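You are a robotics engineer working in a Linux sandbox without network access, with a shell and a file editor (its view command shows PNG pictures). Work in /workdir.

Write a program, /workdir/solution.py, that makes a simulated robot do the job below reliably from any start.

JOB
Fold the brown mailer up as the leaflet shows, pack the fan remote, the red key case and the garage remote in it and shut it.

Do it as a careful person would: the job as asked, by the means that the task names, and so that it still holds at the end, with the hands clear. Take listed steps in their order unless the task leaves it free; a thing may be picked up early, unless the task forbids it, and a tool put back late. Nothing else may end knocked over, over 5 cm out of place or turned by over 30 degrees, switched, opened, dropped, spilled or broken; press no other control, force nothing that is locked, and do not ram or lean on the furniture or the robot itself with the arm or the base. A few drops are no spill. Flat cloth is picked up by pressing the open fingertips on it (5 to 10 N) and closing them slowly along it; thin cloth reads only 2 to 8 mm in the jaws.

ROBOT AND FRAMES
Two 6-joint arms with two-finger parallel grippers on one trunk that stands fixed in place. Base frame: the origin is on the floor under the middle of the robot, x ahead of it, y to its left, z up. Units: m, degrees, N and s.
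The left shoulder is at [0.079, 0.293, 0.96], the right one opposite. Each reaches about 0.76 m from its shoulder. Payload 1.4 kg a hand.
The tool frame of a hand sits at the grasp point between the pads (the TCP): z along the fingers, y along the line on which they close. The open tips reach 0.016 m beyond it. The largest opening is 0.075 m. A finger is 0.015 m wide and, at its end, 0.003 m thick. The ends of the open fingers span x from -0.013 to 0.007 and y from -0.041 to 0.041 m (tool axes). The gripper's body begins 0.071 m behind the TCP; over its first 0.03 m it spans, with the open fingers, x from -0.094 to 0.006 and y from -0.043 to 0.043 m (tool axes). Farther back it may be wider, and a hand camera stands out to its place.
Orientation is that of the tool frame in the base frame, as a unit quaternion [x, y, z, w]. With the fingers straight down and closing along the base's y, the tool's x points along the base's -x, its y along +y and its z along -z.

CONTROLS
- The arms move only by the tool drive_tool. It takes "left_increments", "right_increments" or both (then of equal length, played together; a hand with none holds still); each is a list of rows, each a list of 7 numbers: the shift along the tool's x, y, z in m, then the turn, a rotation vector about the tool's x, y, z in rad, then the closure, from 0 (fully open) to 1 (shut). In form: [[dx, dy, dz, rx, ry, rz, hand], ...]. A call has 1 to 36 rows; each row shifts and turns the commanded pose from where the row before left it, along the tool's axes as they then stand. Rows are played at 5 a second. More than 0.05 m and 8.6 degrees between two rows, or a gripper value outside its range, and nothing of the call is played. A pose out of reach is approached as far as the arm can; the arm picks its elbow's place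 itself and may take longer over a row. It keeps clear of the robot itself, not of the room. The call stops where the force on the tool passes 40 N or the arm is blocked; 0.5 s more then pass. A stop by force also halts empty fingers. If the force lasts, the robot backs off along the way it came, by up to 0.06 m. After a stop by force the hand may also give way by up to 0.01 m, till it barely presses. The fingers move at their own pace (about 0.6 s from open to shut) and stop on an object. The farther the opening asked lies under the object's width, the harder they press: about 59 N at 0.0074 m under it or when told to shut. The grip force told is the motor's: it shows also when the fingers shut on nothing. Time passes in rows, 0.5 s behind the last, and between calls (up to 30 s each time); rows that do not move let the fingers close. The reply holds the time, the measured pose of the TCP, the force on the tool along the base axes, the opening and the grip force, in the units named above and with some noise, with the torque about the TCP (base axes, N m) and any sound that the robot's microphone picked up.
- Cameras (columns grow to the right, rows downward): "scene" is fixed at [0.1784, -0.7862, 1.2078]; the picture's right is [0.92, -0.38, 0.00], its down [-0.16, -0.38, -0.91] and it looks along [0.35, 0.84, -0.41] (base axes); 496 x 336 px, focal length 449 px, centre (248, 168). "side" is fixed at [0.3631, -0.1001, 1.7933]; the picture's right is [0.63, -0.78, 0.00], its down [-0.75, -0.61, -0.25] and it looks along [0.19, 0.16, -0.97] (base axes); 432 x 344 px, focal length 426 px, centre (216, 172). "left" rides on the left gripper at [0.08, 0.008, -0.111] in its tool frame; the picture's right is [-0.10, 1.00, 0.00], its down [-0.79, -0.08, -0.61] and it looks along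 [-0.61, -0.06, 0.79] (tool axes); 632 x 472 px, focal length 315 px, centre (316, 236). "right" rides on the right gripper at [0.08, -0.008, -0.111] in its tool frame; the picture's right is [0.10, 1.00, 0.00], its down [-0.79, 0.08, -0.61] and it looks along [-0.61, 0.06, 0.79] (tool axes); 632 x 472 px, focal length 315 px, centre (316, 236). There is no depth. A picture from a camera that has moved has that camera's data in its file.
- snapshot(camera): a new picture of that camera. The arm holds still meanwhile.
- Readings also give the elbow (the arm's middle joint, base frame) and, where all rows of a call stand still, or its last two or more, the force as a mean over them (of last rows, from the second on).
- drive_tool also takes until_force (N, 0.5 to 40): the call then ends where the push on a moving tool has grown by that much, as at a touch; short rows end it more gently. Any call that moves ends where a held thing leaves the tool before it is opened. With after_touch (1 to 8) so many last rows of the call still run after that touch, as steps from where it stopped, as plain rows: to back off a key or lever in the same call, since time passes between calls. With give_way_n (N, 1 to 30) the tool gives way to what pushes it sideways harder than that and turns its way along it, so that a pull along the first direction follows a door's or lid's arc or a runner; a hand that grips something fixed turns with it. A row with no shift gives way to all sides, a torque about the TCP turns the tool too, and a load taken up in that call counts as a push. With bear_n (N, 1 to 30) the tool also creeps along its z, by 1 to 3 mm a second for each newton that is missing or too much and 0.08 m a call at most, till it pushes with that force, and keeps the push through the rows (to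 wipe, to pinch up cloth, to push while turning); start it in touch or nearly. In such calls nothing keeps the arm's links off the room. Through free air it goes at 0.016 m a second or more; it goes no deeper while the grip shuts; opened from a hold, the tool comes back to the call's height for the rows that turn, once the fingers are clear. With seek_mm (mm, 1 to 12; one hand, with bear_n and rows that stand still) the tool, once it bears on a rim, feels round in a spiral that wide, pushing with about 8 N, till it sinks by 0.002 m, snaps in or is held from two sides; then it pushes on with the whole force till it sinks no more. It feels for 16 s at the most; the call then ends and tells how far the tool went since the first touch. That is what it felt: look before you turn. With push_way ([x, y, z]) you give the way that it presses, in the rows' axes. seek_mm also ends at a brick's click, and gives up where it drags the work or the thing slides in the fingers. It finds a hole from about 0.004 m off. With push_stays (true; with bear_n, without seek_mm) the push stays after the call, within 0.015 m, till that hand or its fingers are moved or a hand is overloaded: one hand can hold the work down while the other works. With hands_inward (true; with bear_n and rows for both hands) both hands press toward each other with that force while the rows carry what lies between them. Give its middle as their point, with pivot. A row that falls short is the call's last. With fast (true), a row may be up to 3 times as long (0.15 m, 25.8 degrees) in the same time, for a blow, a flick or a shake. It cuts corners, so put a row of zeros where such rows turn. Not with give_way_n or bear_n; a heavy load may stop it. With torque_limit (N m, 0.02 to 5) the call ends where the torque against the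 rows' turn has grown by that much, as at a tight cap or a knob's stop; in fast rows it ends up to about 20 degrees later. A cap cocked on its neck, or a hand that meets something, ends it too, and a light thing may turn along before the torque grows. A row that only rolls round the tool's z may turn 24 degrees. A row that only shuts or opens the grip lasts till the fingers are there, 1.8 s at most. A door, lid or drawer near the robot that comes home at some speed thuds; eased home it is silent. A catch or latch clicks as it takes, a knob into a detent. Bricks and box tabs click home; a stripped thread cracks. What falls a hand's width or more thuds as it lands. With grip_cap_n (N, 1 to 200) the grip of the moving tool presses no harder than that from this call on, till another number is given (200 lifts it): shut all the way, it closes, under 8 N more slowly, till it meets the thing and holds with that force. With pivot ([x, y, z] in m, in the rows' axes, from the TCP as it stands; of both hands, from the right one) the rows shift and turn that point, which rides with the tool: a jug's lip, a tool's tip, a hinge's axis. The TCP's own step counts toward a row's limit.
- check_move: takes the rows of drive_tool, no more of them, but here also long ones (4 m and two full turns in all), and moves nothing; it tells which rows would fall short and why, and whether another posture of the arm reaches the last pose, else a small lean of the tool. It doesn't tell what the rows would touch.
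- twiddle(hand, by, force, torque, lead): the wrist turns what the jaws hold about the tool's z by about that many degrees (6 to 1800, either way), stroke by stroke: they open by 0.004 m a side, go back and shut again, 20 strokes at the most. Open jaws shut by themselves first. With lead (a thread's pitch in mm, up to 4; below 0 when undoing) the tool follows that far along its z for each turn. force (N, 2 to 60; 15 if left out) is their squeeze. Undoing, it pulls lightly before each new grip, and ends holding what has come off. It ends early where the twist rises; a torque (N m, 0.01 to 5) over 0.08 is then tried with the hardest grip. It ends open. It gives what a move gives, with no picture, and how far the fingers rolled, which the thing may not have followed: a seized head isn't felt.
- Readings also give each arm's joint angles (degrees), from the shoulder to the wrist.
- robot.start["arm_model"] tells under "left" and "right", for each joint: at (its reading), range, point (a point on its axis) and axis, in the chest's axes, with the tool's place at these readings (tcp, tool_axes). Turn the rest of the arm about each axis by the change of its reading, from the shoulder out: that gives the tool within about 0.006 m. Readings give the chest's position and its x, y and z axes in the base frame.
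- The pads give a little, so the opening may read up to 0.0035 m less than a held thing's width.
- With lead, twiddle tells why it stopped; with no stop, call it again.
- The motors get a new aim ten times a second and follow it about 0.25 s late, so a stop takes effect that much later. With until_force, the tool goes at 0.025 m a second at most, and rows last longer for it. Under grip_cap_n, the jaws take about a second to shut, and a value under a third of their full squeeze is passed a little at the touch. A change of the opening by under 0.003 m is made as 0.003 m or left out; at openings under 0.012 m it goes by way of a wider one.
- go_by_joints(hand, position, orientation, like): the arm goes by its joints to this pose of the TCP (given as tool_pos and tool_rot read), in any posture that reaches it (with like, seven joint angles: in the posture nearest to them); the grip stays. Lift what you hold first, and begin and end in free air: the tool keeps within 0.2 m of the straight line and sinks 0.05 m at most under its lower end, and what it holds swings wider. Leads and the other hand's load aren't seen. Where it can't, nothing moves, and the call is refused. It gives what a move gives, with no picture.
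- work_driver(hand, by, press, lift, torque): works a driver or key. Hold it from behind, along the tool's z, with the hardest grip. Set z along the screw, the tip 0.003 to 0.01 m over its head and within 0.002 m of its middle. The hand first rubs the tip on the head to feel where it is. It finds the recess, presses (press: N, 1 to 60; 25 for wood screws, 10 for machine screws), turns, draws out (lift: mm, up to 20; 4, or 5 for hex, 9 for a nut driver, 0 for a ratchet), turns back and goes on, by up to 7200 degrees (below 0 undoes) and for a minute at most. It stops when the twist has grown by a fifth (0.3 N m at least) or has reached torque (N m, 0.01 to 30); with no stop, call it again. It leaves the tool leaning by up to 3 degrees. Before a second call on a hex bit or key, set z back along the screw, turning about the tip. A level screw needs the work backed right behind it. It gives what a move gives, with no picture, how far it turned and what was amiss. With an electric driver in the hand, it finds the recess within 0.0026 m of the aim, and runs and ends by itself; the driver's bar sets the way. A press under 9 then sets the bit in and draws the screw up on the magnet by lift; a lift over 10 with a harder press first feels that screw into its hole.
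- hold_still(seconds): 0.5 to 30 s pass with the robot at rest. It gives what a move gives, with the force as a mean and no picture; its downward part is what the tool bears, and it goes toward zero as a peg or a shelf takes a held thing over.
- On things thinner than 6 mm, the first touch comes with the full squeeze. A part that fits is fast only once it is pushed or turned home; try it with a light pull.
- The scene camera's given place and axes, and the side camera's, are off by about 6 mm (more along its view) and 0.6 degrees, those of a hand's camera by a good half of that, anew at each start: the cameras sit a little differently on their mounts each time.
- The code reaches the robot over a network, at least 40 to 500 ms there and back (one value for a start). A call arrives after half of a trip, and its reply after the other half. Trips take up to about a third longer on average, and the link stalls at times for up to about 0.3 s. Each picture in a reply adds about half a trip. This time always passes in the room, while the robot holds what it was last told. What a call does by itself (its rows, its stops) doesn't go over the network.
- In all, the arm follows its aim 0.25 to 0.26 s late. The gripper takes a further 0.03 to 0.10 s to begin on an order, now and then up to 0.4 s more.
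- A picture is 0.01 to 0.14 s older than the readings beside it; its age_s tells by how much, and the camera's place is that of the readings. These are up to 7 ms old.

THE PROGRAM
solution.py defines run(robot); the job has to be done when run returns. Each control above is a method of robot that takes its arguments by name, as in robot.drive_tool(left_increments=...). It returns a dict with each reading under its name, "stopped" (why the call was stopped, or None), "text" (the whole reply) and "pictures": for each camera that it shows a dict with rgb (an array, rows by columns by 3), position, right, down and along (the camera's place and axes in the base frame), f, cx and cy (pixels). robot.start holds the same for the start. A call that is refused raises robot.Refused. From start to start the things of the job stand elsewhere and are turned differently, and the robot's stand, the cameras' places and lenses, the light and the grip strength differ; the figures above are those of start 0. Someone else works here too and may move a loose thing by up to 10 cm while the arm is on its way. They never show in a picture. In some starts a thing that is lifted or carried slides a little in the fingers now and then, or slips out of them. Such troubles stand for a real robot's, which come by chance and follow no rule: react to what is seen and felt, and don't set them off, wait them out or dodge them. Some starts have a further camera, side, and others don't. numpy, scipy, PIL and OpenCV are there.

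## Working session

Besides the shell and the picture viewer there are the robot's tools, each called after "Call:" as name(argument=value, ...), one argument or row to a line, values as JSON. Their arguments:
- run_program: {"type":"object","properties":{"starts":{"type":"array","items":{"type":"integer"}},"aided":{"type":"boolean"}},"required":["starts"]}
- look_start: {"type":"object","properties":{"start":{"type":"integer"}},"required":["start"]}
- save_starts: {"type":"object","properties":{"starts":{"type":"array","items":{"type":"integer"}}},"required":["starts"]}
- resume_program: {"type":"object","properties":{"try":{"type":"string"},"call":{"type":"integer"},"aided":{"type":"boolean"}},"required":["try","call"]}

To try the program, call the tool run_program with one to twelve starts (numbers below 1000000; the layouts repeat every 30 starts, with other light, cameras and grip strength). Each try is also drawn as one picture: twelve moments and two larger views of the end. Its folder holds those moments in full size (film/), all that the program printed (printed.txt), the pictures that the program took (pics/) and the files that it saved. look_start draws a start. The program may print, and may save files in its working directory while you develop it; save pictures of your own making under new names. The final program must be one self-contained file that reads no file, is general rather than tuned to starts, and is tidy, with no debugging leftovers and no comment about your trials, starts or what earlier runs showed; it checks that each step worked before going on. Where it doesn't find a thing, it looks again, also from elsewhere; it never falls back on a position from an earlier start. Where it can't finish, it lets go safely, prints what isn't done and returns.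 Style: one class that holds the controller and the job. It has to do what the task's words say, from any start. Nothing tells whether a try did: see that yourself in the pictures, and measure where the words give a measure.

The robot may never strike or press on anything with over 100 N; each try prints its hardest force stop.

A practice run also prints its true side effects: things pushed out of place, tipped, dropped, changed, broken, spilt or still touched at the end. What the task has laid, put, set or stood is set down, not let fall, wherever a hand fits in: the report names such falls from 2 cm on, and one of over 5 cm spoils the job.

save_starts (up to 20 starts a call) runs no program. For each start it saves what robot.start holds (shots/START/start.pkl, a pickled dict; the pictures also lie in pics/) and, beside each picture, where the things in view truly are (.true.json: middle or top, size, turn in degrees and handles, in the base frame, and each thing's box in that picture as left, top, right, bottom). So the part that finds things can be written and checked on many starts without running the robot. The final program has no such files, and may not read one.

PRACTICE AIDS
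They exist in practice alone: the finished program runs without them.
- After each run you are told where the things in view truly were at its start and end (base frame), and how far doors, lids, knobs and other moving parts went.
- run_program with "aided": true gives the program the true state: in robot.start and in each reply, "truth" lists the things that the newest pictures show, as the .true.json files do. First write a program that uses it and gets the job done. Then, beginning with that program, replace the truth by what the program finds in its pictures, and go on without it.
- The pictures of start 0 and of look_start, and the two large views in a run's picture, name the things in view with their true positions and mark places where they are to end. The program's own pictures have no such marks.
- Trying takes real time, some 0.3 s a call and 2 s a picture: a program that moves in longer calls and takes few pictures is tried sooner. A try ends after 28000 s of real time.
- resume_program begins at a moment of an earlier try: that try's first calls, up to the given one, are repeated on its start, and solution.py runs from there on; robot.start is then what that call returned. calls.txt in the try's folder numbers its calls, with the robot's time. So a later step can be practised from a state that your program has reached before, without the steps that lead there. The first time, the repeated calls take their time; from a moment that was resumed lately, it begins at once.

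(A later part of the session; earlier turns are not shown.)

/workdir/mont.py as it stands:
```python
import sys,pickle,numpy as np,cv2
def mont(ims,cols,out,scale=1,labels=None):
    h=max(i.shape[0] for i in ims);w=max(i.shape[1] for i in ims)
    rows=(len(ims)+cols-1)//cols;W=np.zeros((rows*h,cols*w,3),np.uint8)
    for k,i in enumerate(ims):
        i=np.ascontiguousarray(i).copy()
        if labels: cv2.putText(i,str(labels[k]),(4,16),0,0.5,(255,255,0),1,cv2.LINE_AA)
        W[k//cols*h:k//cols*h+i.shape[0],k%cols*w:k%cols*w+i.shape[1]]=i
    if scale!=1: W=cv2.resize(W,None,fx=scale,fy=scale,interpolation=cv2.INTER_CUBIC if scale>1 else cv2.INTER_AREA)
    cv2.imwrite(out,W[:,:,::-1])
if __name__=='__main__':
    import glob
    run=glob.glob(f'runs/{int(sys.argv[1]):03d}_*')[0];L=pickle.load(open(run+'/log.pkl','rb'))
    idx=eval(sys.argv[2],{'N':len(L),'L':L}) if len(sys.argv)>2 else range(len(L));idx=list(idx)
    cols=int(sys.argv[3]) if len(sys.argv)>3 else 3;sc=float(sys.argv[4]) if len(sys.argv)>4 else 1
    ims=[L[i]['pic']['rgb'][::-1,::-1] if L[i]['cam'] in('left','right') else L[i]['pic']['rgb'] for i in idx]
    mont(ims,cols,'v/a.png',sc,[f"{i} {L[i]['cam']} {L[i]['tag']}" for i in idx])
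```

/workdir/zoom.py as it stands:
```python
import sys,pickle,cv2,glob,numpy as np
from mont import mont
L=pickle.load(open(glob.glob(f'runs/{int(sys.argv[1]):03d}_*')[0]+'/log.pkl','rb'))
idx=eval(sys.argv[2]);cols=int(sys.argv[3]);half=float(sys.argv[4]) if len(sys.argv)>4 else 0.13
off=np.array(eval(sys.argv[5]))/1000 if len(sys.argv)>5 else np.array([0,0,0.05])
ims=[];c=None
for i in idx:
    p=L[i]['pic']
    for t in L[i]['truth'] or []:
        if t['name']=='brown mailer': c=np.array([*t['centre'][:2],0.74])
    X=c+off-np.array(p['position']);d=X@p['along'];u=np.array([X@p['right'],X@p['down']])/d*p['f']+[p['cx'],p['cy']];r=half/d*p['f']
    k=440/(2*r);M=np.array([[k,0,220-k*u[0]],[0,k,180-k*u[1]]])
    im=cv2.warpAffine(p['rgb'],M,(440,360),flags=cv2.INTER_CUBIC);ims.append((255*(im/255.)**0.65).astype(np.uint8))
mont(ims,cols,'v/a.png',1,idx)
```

```bash
cd /workdir
head -12 runs/071_start3/printed.txt | sed 's/FW[0-9]* //;s/BW[0-9]* //;s/L[FB]E.*|//' | cut -c1-200; grep -c click runs/071_start3/printed.txt; python3 zoom.py 71 "[15,19,29]" 3 0.13 "[0,0,70]"
```

```text
    pinched  [1]  t 845.8 LID1 TF114  ([0.414, -0.041, 0.741], -1.0, 0)
    lid 12 behind 4.3 push 0.8 w 25.5 0.6  [3]  t 848.6 LID8 TF116  ([0.414, -0.041, 0.741], -1.0, 0)
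    lid 24 behind 9.0 push 2.0 w 25.5 1.3  [5]  t 851.4 LID17 TF118  ([0.414, -0.041, 0.741], -1.0, 0)
    lid 36 behind -4.8 push 2.0 w 25.9 2.1  [7]  t 854.2 LID38 TF115  ([0.414, -0.041, 0.741], -1.0, 0)
    lid 48 behind -6.7 push 1.9 w 28.5 2.1  [9]  t 857.6 LID50 TF116  ([0.412, -0.042, 0.741], -2.0, 0)
    lid 58 behind -9.6 push 1.4 w 29.2 1.8  [11]  t 860.0 LID63 TF111  ([0.412, -0.042, 0.741], -2.0, 0)
    lid 66 behind -5.2 push 1.2 w 28.9 1.4  [13]  t 862.2 LID70 TF110  ([0.416, -0.042, 0.741], -2.0, 0)
    lid 72 behind -3.6 push 1.0 w 32.6 1.5  [15]  t 864.5 LID76 TF108  ([0.422, -0.042, 0.741], -1.0, 0)
    lid 72 behind -3.2 push 0.7 w 29.6 0.8  [17]  t 866.7 LID76 TF108  ([0.428, -0.041, 0.741], -1.0, 0)
    turned  [19]  t 869.7 LID72 TF102  ([0.429, -0.041, 0.741], -1.0, 0)
    down  [21]  t 872.7 LID89 TF90  ([0.429, -0.041, 0.741], -1.0, 0)
    press 10  [23]  t 875.3 LID91 TF89  ([0.429, -0.041, 0.741], -1.0, 0)
0
```

View /workdir/v/a.png

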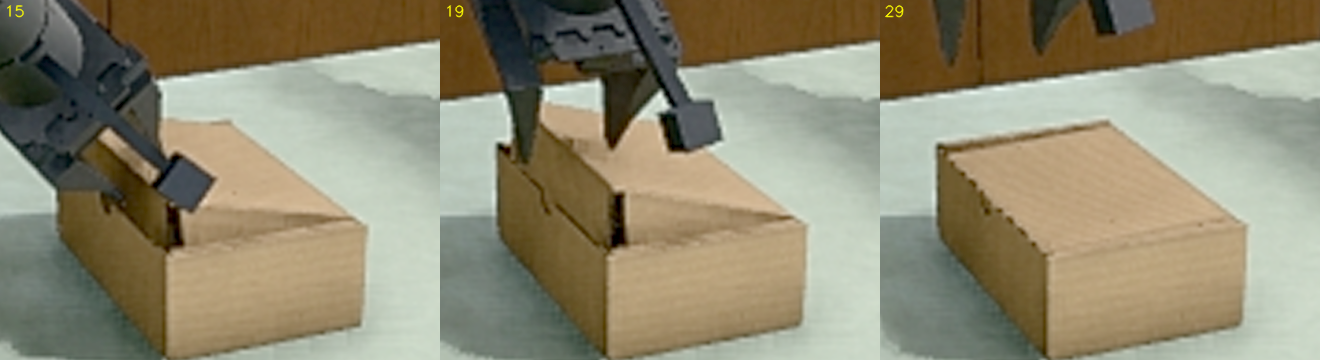

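```bash
cd /workdir; cp job.py job_v2.py; cat > top.py <<'E'
import sys,pickle,cv2,numpy as np
from mont import mont
def top(p,z=0.745,x=(0.1,0.95),y=(-0.75,0.55),res=0.004):
    X,Y=np.meshgrid(np.arange(x[1],x[0],-res),np.arange(y[1],y[0],-res),indexing='ij')
    P=np.stack([X,Y,0*X+z],-1)-p['position'];d=P@p['along']
    u=(P@p['right']/d*p['f']+p['cx']).astype(np.float32);v=(P@p['down']/d*p['f']+p['cy']).astype(np.float32)
    return cv2.remap(p['rgb'],u,v,cv2.INTER_LINEAR)
if __name__=='__main__':
    idx=eval(sys.argv[1]);cam=sys.argv[2]
    mont([top(pickle.load(open(f'shots/{i}/start.pkl','rb'))['pictures'][cam]) for i in idx],5,'v/a.png',1,list(idx))
E
python3 top.py "range(0,30)" side; wc -l fit*.py
```

```text
   46 fit0.py
   25 fit1.py
   36 fit2.py
   23 fit3.py
   38 fitcol.py
  168 total
```

View /workdir/v/a.png

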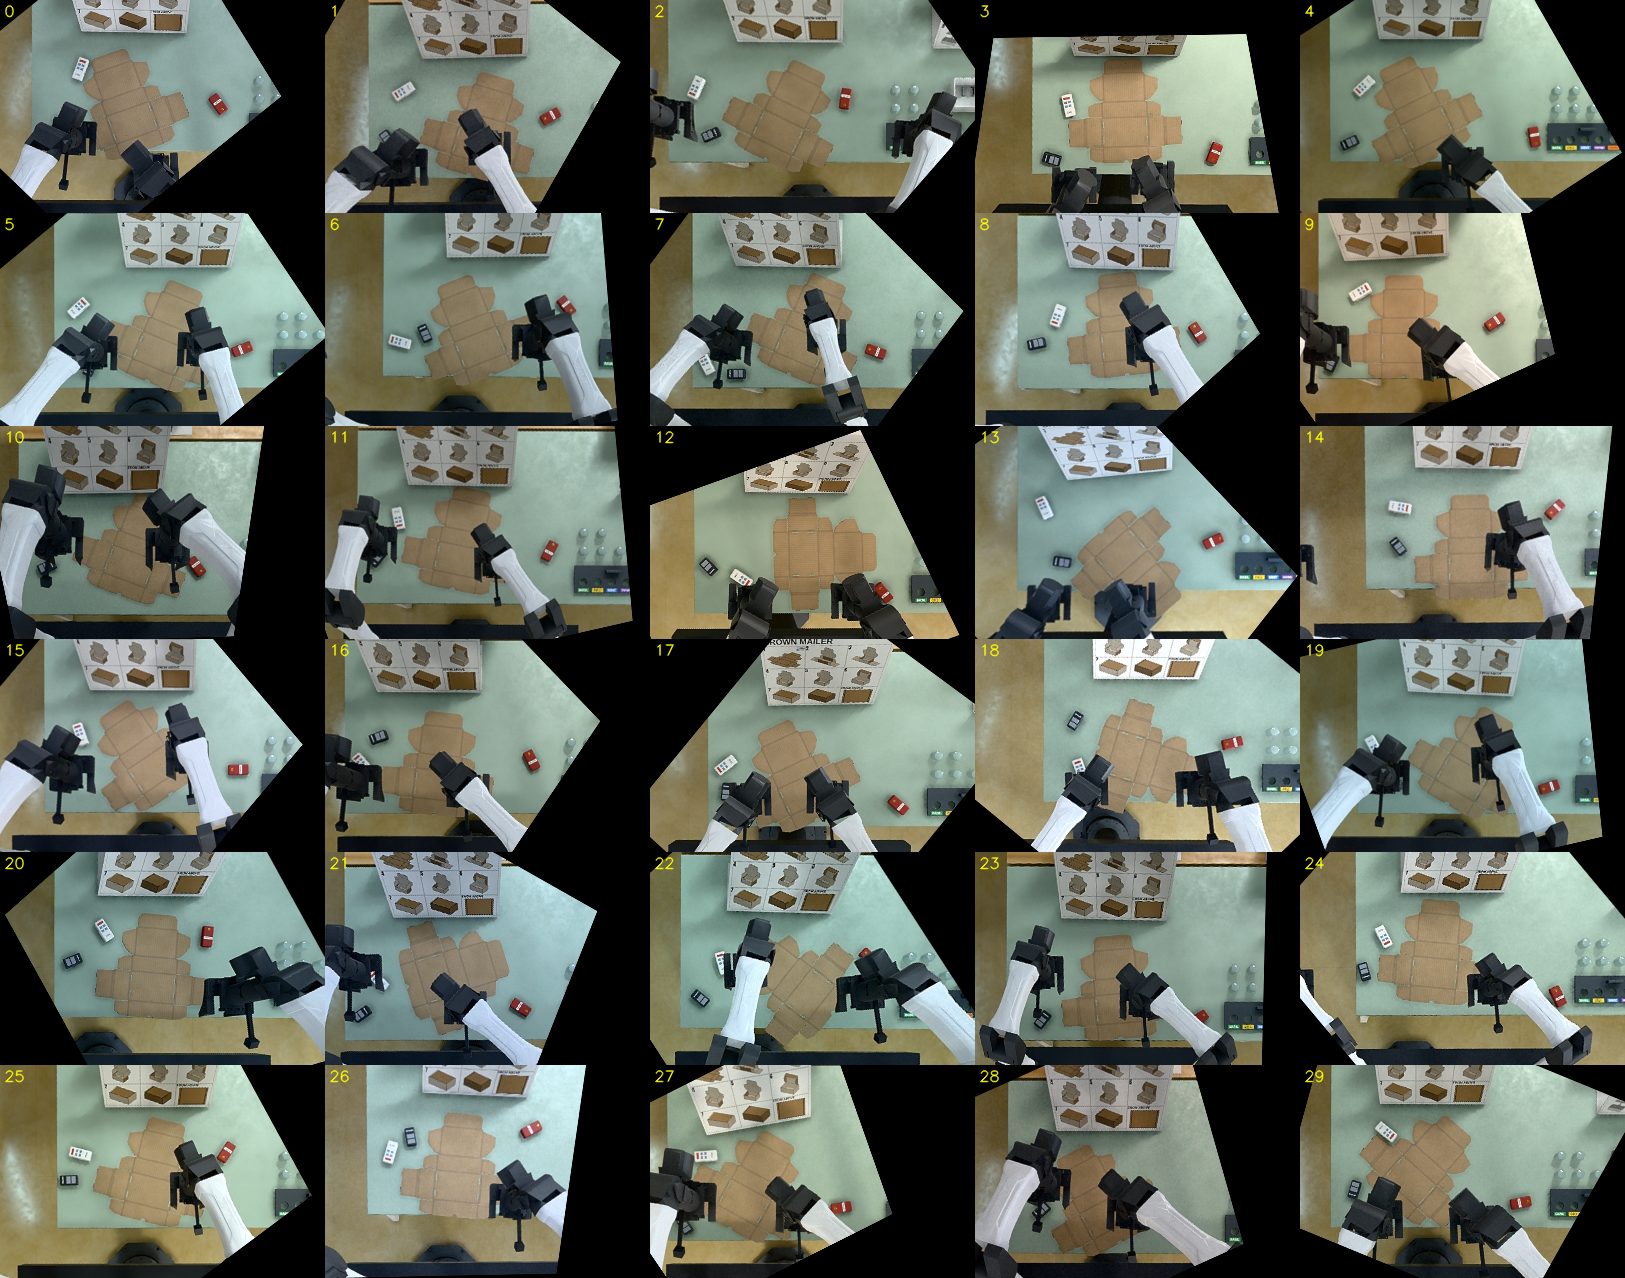

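```bash
cd /workdir; cat fit3.py | head -70; ls -d runs/*/ | head -20 | tr '\n' ' '
```

```text
from dev import *
from scipy.optimize import least_squares
import sys
am=pickle.load(open('shots/0/start.pkl','rb'))['arm_model']
def se(x): return mk(Rot.from_rotvec(x[3:]).as_matrix(),x[:3])
for run in sys.argv[1:]:
  L=pickle.load(open(f'runs/{run}/fit.pkl','rb'))
  for h in H:
    arm=Arm(am[h],np.array([0,0,0.96]));S=[l for l in L if l['cam']==h and 'C' in l and l['n']>140]
    X=[inv(pose(l['r'],h))@camT(l['pic']) for l in S]
    X0=mk(Rot.from_matrix([x[:3,:3] for x in X]).mean().as_matrix(),np.mean([x[:3,3] for x in X],0))
    Q=np.array([arm.ik(camT(l['pic'])@inv(X0),np.radians(l['r'][h+'_joint angles'])[Arm.J])[0] for l in S])
    B=mk(p=arm.pt[0])
    for mode,sw in [('off',[1e-5]*6),('shift',[0.03]*3+[1e-5]*3),('base',[0.03]*3+[0.03,0.03,1e-5])]:
        def res(x,raw=False):
            W=B@se(x[12:18])@inv(B);out=[]
            for l,q in zip(S,Q):
                T=W@arm.fk(q+x[:6]);Tt=l['C']@inv(X0@se(x[6:12]));D=inv(T)@Tt
                out.append(np.r_[T[:3,:3]@D[:3,3]/0.0015,Rot.from_matrix(D[:3,:3]).as_rotvec()/0.005])
            if raw: return np.array(out)*[1.5,1.5,1.5,0.286,0.286,0.286]
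            return np.r_[np.ravel(out),x[:6]/0.04,x[6:9]/0.003,x[9:12]/0.006,x[12:18]/sw]
        x=least_squares(res,np.zeros(18),x_scale=0.01).x;r=res(x,True)
        print(run,h,mode,'rms',r.std(0).round(2),'off',np.degrees(x[:6]).round(2),'mount',(x[6:9]*1000).round(1),np.degrees(x[9:12]).round(2),'base',(x[12:15]*1000).round(1),np.degrees(x[15:]).round(2))
runs/003_start0/ runs/004_start0/ runs/005_start3/ runs/005_start8/ runs/006_start3/ runs/006_start8/ runs/007_start3/ runs/008_start3/ runs/009_start3/ runs/010_start3/ runs/011_start3/ runs/012_start3/ runs/013_start3/ runs/014_start3/ runs/015_start3/ runs/016_start3/ runs/017_start3/ runs/018_start3/ runs/019_start3/ runs/020_start3/ 
```

```bash
cd /workdir; ls; wc -l *.py; cat core.py
```

```text
__pycache__
bench.py
chk.py
col.py
core.py
crop.py
dev.py
dev2.py
fit0.py
fit1.py
fit2.py
fit3.py
fitcol.py
job.py
job_old1.py
job_v2.py
kin.py
log.pkl
mont.py
old
pics
plot.py
pm.py
prim.py
reach.py
runs
s1.py
shots
solution.py
start0
steps.py
t1.py
top.py
v
zoom.py
   138 bench.py
    26 chk.py
    26 col.py
   323 core.py
     7 crop.py
    76 dev.py
    63 dev2.py
    46 fit0.py
    25 fit1.py
    36 fit2.py
    23 fit3.py
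    38 fitcol.py
   350 job.py
   143 job_old1.py
   350 job_v2.py
    30 kin.py
    17 mont.py
    10 plot.py
    16 pm.py
    25 prim.py
    20 reach.py
    32 s1.py
    19 solution.py
    55 steps.py
    13 t1.py
    10 top.py
    14 zoom.py
  1931 total
"""Fold a roll-end mailer, pack three things in it and shut it.

Lengths are in millimetres and angles in degrees unless a name says otherwise.
The box frame has its origin under the middle of the mailer's floor, x toward
the lid, y to the left and z up. A side is +1 (left) or -1 (right); it names
both a hand and a half of the mailer.
"""
import re
from collections import namedtuple

import cv2
import numpy as np
from scipy.ndimage import map_coordinates
from scipy.spatial.transform import Rotation

LEFT, RIGHT = 1, -1
SIDES = (LEFT, RIGHT)
HAND = {LEFT: 'left', RIGHT: 'right'}
TABLE = 740.0
CARD = 3.0
OPEN = 75.0
TIP = np.array([-3.0, 0.0, 16.0])
TIP_HALF = 5.5
JOINTS = [0, 1, 3, 4, 5, 6]
FRICTION = np.radians([0.3, 0.7, 0.6, 0.35, 0.38, 0.38])
STIFFNESS = np.array([80e3, 80e3, 80e3, 10e3, 10e3, 10e3])

# A hand's aim: tool pose, jaw opening, the force it exerts and where (tool axes).
Aim = namedtuple('Aim', 'pose width force point')


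def turn(axis, degrees):
    x, y, z = axis
    c, s = np.cos(np.radians(degrees)), np.sin(np.radians(degrees))
    k = 1 - c
    return np.array([[c + x * x * k, x * y * k - z * s, x * z * k + y * s],
                     [y * x * k + z * s, c + y * y * k, y * z * k - x * s],
                     [z * x * k - y * s, z * y * k + x * s, c + z * z * k]])


def rx(degrees):
    return turn((1, 0, 0), degrees)


def ry(degrees):
    return turn((0, 1, 0), degrees)


def rz(degrees):
    return turn((0, 0, 1), degrees)


def frame(rotation=np.eye(3), position=(0, 0, 0)):
    pose = np.eye(4)
    pose[:3, :3], pose[:3, 3] = rotation, position
    return pose


def inverse(pose):
    return frame(pose[:3, :3].T, -pose[:3, :3].T @ pose[:3, 3])


def apply(pose, points):
    return np.asarray(points, float) @ pose[:3, :3].T + pose[:3, 3]


def rotvec(rotation):
    return Rotation.from_matrix(rotation).as_rotvec()


def spin(vector):
    return Rotation.from_rotvec(vector).as_matrix()


def apart(a, b):
    return np.linalg.norm(a[:3, 3] - b[:3, 3]), np.degrees(np.linalg.norm(rotvec(a[:3, :3].T @ b[:3, :3])))


def facing(heading, tilt=0.0, toward=None):
    """A hand whose back looks along `heading`, its fingers tilted from straight down toward `toward`."""
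    toward = heading if toward is None else toward
    return rz(toward) @ ry(-tilt) @ rz(heading - toward) @ np.diag([-1.0, 1.0, -1.0])


def fingertip(width, finger):
    return TIP + [0, finger * (width / 2 + 1.5), 0]


def between(a, b, t):
    """The aim part way from a to b; the working point goes in a straight line."""
    rotation = a.pose[:3, :3] @ spin(t * rotvec(a.pose[:3, :3].T @ b.pose[:3, :3]))
    point = a.point + t * (b.point - a.point)
    start, end = apply(a.pose, a.point), apply(b.pose, b.point)
    return Aim(frame(rotation, start + t * (end - start) - rotation @ point),
               a.width + t * (b.width - a.width), a.force + t * (b.force - a.force), point)


def cut_pattern():
    """Each panel of the flat blank: (parent, point on its crease, crease axis, outline)."""
    def whole(half):
        return half + [(x, -y) for x, y in half[::-1] if y]

    panels = {
        'floor': (None, None, None, whole([(-59, 93.2), (59, 93.2)])),
        'front': ('floor', (-59, 0), (0, 1, 0), whole([(-112.5, 0), (-115.3, 6.7), (-122, 9.5), (-122, 90), (-59, 90)])),
        'back': ('floor', (59, 0), (0, -1, 0), whole([(59, 90), (122, 90)])),
        'lid': ('back', (122, 0), (0, -1, 0), whole([(122, 82), (236.5, 82)])),
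        'flap': ('lid', (236.5, 0), (0, -1, 0), whole([(236.5, 76.5), (273, 76.5), (283, 74), (290.5, 67), (293.3, 57)])),
    }
    ear = [(63, 90), (63, 143.5), (105, 143.5), (118.5, 119), (120, 90)]
    tab = [(41, 223.3), (40, 227.3), (22, 227.3), (21, 223.3)]
    halves = {
        'front ear': ('front', 90, [(-x, y) for x, y in ear]),
        'back ear': ('back', 90, ear),
        'outer': ('floor', 93.2, [(-60.5, 93.2), (-60.5, 156.3), (60.5, 156.3), (60.5, 93.2)]),
        'top': ('outer', 156.3, [(-56.5, 156.3), (-56, 163.2), (56, 163.2), (56.5, 156.3)]),
        'inner': ('top', 163.2, [(56, 163.2), (53.5, 223.3)] + tab + [(-x, y) for x, y in tab[::-1]]
                  + [(-53.5, 223.3), (-56, 163.2)]),
        'wing': ('lid', 82, [(125, 82), (129.5, 95), (141, 110), (156, 124), (172.5, 135), (211, 135), (230, 82)]),
    }
    for side in SIDES:
        for name, (parent, crease, outline) in halves.items():
            panels[name, side] = ((parent, side) if parent in halves else parent, (0, side * crease), (side, 0, 0),
                                  [(x, side * y) for x, y in outline])
    return panels


PANELS = cut_pattern()


def folded(angles):
    """For each panel, the move from where it lies in the flat blank to where it is at these crease angles."""
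    poses = {'floor': np.eye(4)}
    for name, (parent, point, axis, _) in PANELS.items():
        if parent is not None:
            rotation, point = turn(axis, angles.get(name, 0.0)), np.array([*point, CARD / 2])
            poses[name] = poses[parent] @ frame(rotation, point - rotation @ point)
    return poses


class Unfinished(Exception):
    pass


class Core:
    def __init__(self, robot):
        self.robot, self.reading = robot, robot.start
        self.chain = {side: self.read_chain(robot.start, side) for side in SIDES}
        self.offset = {side: np.zeros(6) for side in SIDES}
        self.mount = {side: np.eye(4) for side in SIDES}
        self.box = np.eye(4)
        self.angles = {name: 0.0 for name in PANELS if name != 'floor'}
        self.command, self.joints, self.lead, self.aim = {}, {}, {}, {}
        for side in SIDES:
            self.take_over(side)

    # ---- the arms -------------------------------------------------------------------------------

    @staticmethod
    def read_chain(start, side):
        model, chest = start['arm_model'][HAND[side]], np.array(start['chest position'])
        axes = np.array(model['axis'])[JOINTS]
        return dict(at=np.radians(model['at'])[JOINTS], range=np.radians(model['range'])[JOINTS],
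                    points=1000 * (np.array(model['point'])[JOINTS] + chest),
                    axes=axes / np.linalg.norm(axes, axis=1)[:, None],
                    tool=frame(Rotation.from_matrix(np.array(model['tool_axes']).T).as_matrix(),
                               1000 * (np.array(model['tcp']) + chest)))

    def forward(self, side, joints):
        """The tool pose and the joints' points and axes of the arm as it is drawn."""
        chain, rotation, shift, points, axes = self.chain[side], np.eye(3), np.zeros(3), [], []
        for point, axis, angle in zip(chain['points'], chain['axes'], np.degrees(joints - chain['at'])):
            points.append(rotation @ point + shift)
            axes.append(rotation @ axis)
            step = turn(axis, angle)
            shift, rotation = shift + rotation @ (point - step @ point), rotation @ step
        return frame(rotation, shift) @ chain['tool'], np.array(points), np.array(axes)

    def solve(self, side, pose, joints):
        """Joint angles near `joints` for a tool pose, and by how much they miss it."""
        limits = self.chain[side]['range']
        for _ in range(40):
            tool, points, axes = self.forward(side, joints)
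            miss = np.r_[pose[:3, 3] - tool[:3, 3], 200 * rotvec(pose[:3, :3] @ tool[:3, :3].T)]
            if np.linalg.norm(miss) < 0.02:
                break
            jacobian = np.r_[np.cross(axes, tool[:3, 3] - points).T, 200 * axes.T]
            step = jacobian.T @ np.linalg.solve(jacobian @ jacobian.T + 10 * np.eye(6), miss)
            joints = np.clip(joints + step * min(1, 0.4 / np.abs(step).max()), *limits.T)
        return joints, np.linalg.norm(miss)

    def read_pose(self, side):
        return frame(Rotation.from_quat(self.reading[HAND[side] + '_tool_rot']).as_matrix(),
                     1000 * np.array(self.reading[HAND[side] + '_tool_pos']))

    def read_joints(self, side):
        rough = np.radians(self.reading[HAND[side] + '_joint angles'])[JOINTS]
        return self.solve(side, self.read_pose(side), rough)[0]

    def read_width(self, side):
        return 1000 * self.reading[HAND[side] + '_grip_width']

    def true_pose(self, side, joints=None):
        """Where the tool really is when the joints read so."""
        joints = self.read_joints(side) if joints is None else joints
        return self.mount[side] @ self.forward(side, joints + self.offset[side])[0]

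    def joints_for(self, side, pose, near):
        joints, miss = self.solve(side, inverse(self.mount[side]) @ pose, near + self.offset[side])
        return joints - self.offset[side], miss

    def take_over(self, side):
        """Go on from where the hand stands."""
        self.command[side], self.joints[side], self.lead[side] = self.read_pose(side), self.read_joints(side), np.zeros(6)
        self.aim[side] = Aim(self.true_pose(side), min(OPEN, self.read_width(side)), np.zeros(3), TIP)

    def at(self, position, rotation, width=0.0, force=(0, 0, 0), finger=0, point=None):
        """An aim given in the box frame: the tip of one finger (or the middle between both) at `position`."""
        if point is None:
            point = fingertip(width, finger) + [TIP_HALF * np.clip(-5 * rotation[2, 0], -1, 1), 0, 0]
        point = np.asarray(point, float)
        return Aim(self.box @ frame(rotation, np.asarray(position, float) - rotation @ point), width,
                   self.box[:3, :3] @ np.asarray(force, float), point)

    def where(self, side, point=None):
        """The hand's working point in the box frame."""
        return apply(inverse(self.box) @ self.true_pose(side), self.aim[side].point if point is None else point)

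    def sample(self, paths, step, swing):
        """Cut the hands' lists of aims into equally many short steps."""
        steps = {side: [self.aim[side]] for side in paths}
        for index in range(max(map(len, paths.values()))):
            legs = {side: (steps[side][-1], path[min(index, len(path) - 1)]) for side, path in paths.items()}
            count = 1
            for a, b in legs.values():
                distance, angle = apart(a.pose, b.pose)
                count = max(count, int(np.ceil(max(distance / step, angle / swing, np.linalg.norm(a.force - b.force) / 3))))
            for side, leg in legs.items():
                steps[side] += [between(*leg, (i + 1) / count) for i in range(count)]
        return {side: path[1:] for side, path in steps.items()}

    def rows_to(self, side, joints, width, count=1):
        """The rows that bring the commanded pose to these joint angles."""
        goal = self.forward(side, joints)[0]
        start, rows = Aim(self.command[side], 0, 0, np.zeros(3)), []
        for i in range(count):
            pose = between(start, start._replace(pose=goal), (i + 1) / count).pose
            change = inverse(self.command[side]) @ pose
            rows.append([float(v) for v in (*change[:3, 3] / 1000, *rotvec(change[:3, :3]), np.clip(1 - width / OPEN, 0, 1))])
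            self.command[side] = pose
        return rows

    def move(self, paths, step=25.0, swing=6.5, **options):
        """Lead the hands through their aims. Letting go of something does not end the move."""
        steps = self.sample({side: path if isinstance(path, list) else [path] for side, path in paths.items()}, step, swing)
        for _ in range(6):
            rows, owners = self.plan(steps)
            played = self.drive(rows, **options)
            if played == len(owners):
                return True
            if 'left the tool' not in (self.reading['stopped'] or ''):
                break
            steps = {side: aims[owners[played]:] for side, aims in steps.items()}
        return False

    def plan(self, steps):
        """Rows for these aims that make up for the joints' friction and give, and each row's aim."""
        rows, owners = {side: [] for side in steps}, []
        for index, aims in enumerate(zip(*steps.values())):
            goals = {}
            for side, aim in zip(steps, aims):
                joints, miss = self.joints_for(side, aim.pose, self.joints[side])
                self.note_miss(side, joints, miss)
                self.lead[side] = np.clip(self.lead[side] + 6 * (joints - self.joints[side]), -FRICTION, FRICTION)
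                self.joints[side], self.aim[side] = joints, aim
                tool, points, axes = self.forward(side, joints + self.offset[side])
                torque = np.cross(axes, apply(tool, aim.point) - points) @ aim.force
                goals[side] = joints + self.lead[side] + torque / STIFFNESS
            self.note_step()
            gaps = [apart(self.command[side], self.forward(side, goal)[0]) for side, goal in goals.items()]
            count = int(max(max(distance / 49, angle / 8.5) for distance, angle in gaps)) + 1
            for side, goal in goals.items():
                rows[side] += self.rows_to(side, goal, self.aim[side].width, count)
            owners += [index] * count
        return rows, owners

    def note_miss(self, side, joints, miss):
        pass

    def note_step(self):
        pass

    def drive(self, rows, **options):
        """Play rows and tell how many of them went through."""
        total = max(map(len, rows.values()))
        for first in range(0, total, 36):
            self.reading = self.robot.drive_tool(
                **{HAND[side] + '_increments': part[first:first + 36] for side, part in rows.items()}, **options)
            if self.reading['stopped'] or any('out of reach' in key for key in self.reading):
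                for side in rows:
                    self.take_over(side)
                row = re.search(r'row (\d+)', self.reading['stopped'] or '')
                return min(total - 1, first + int(row.group(1)) - 1) if row else first
        return total

    def settle(self, side, tolerance=1.5):
        """Nudge a free hand until it reads where it is meant to be."""
        for _ in range(3):
            if apart(self.true_pose(side), self.aim[side].pose)[0] < tolerance:
                return
            error = self.joints[side] - self.read_joints(side)
            lead = self.lead[side] + error
            lead = np.where(np.sign(error) * lead > FRICTION, lead, FRICTION * np.sign(error))
            self.lead[side] = np.where(np.abs(error) > np.radians(0.1), lead, self.lead[side])
            self.drive({side: self.rows_to(side, self.joints[side] + self.lead[side], self.aim[side].width, 2)})

    def lag(self, side, way):
        """How far the working point stays behind its aim along `way` (box frame), and the force that this takes up."""
        aim, way = self.aim[side], self.box[:3, :3] @ way
        tool, points, axes = self.forward(side, self.joints[side] + self.offset[side])
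        levers = np.cross(axes, apply(tool, aim.point) - points) @ way
        behind = (apply(aim.pose, aim.point) - apply(self.true_pose(side), aim.point)) @ way
        return behind, behind / np.sum(levers ** 2 / STIFFNESS)
```

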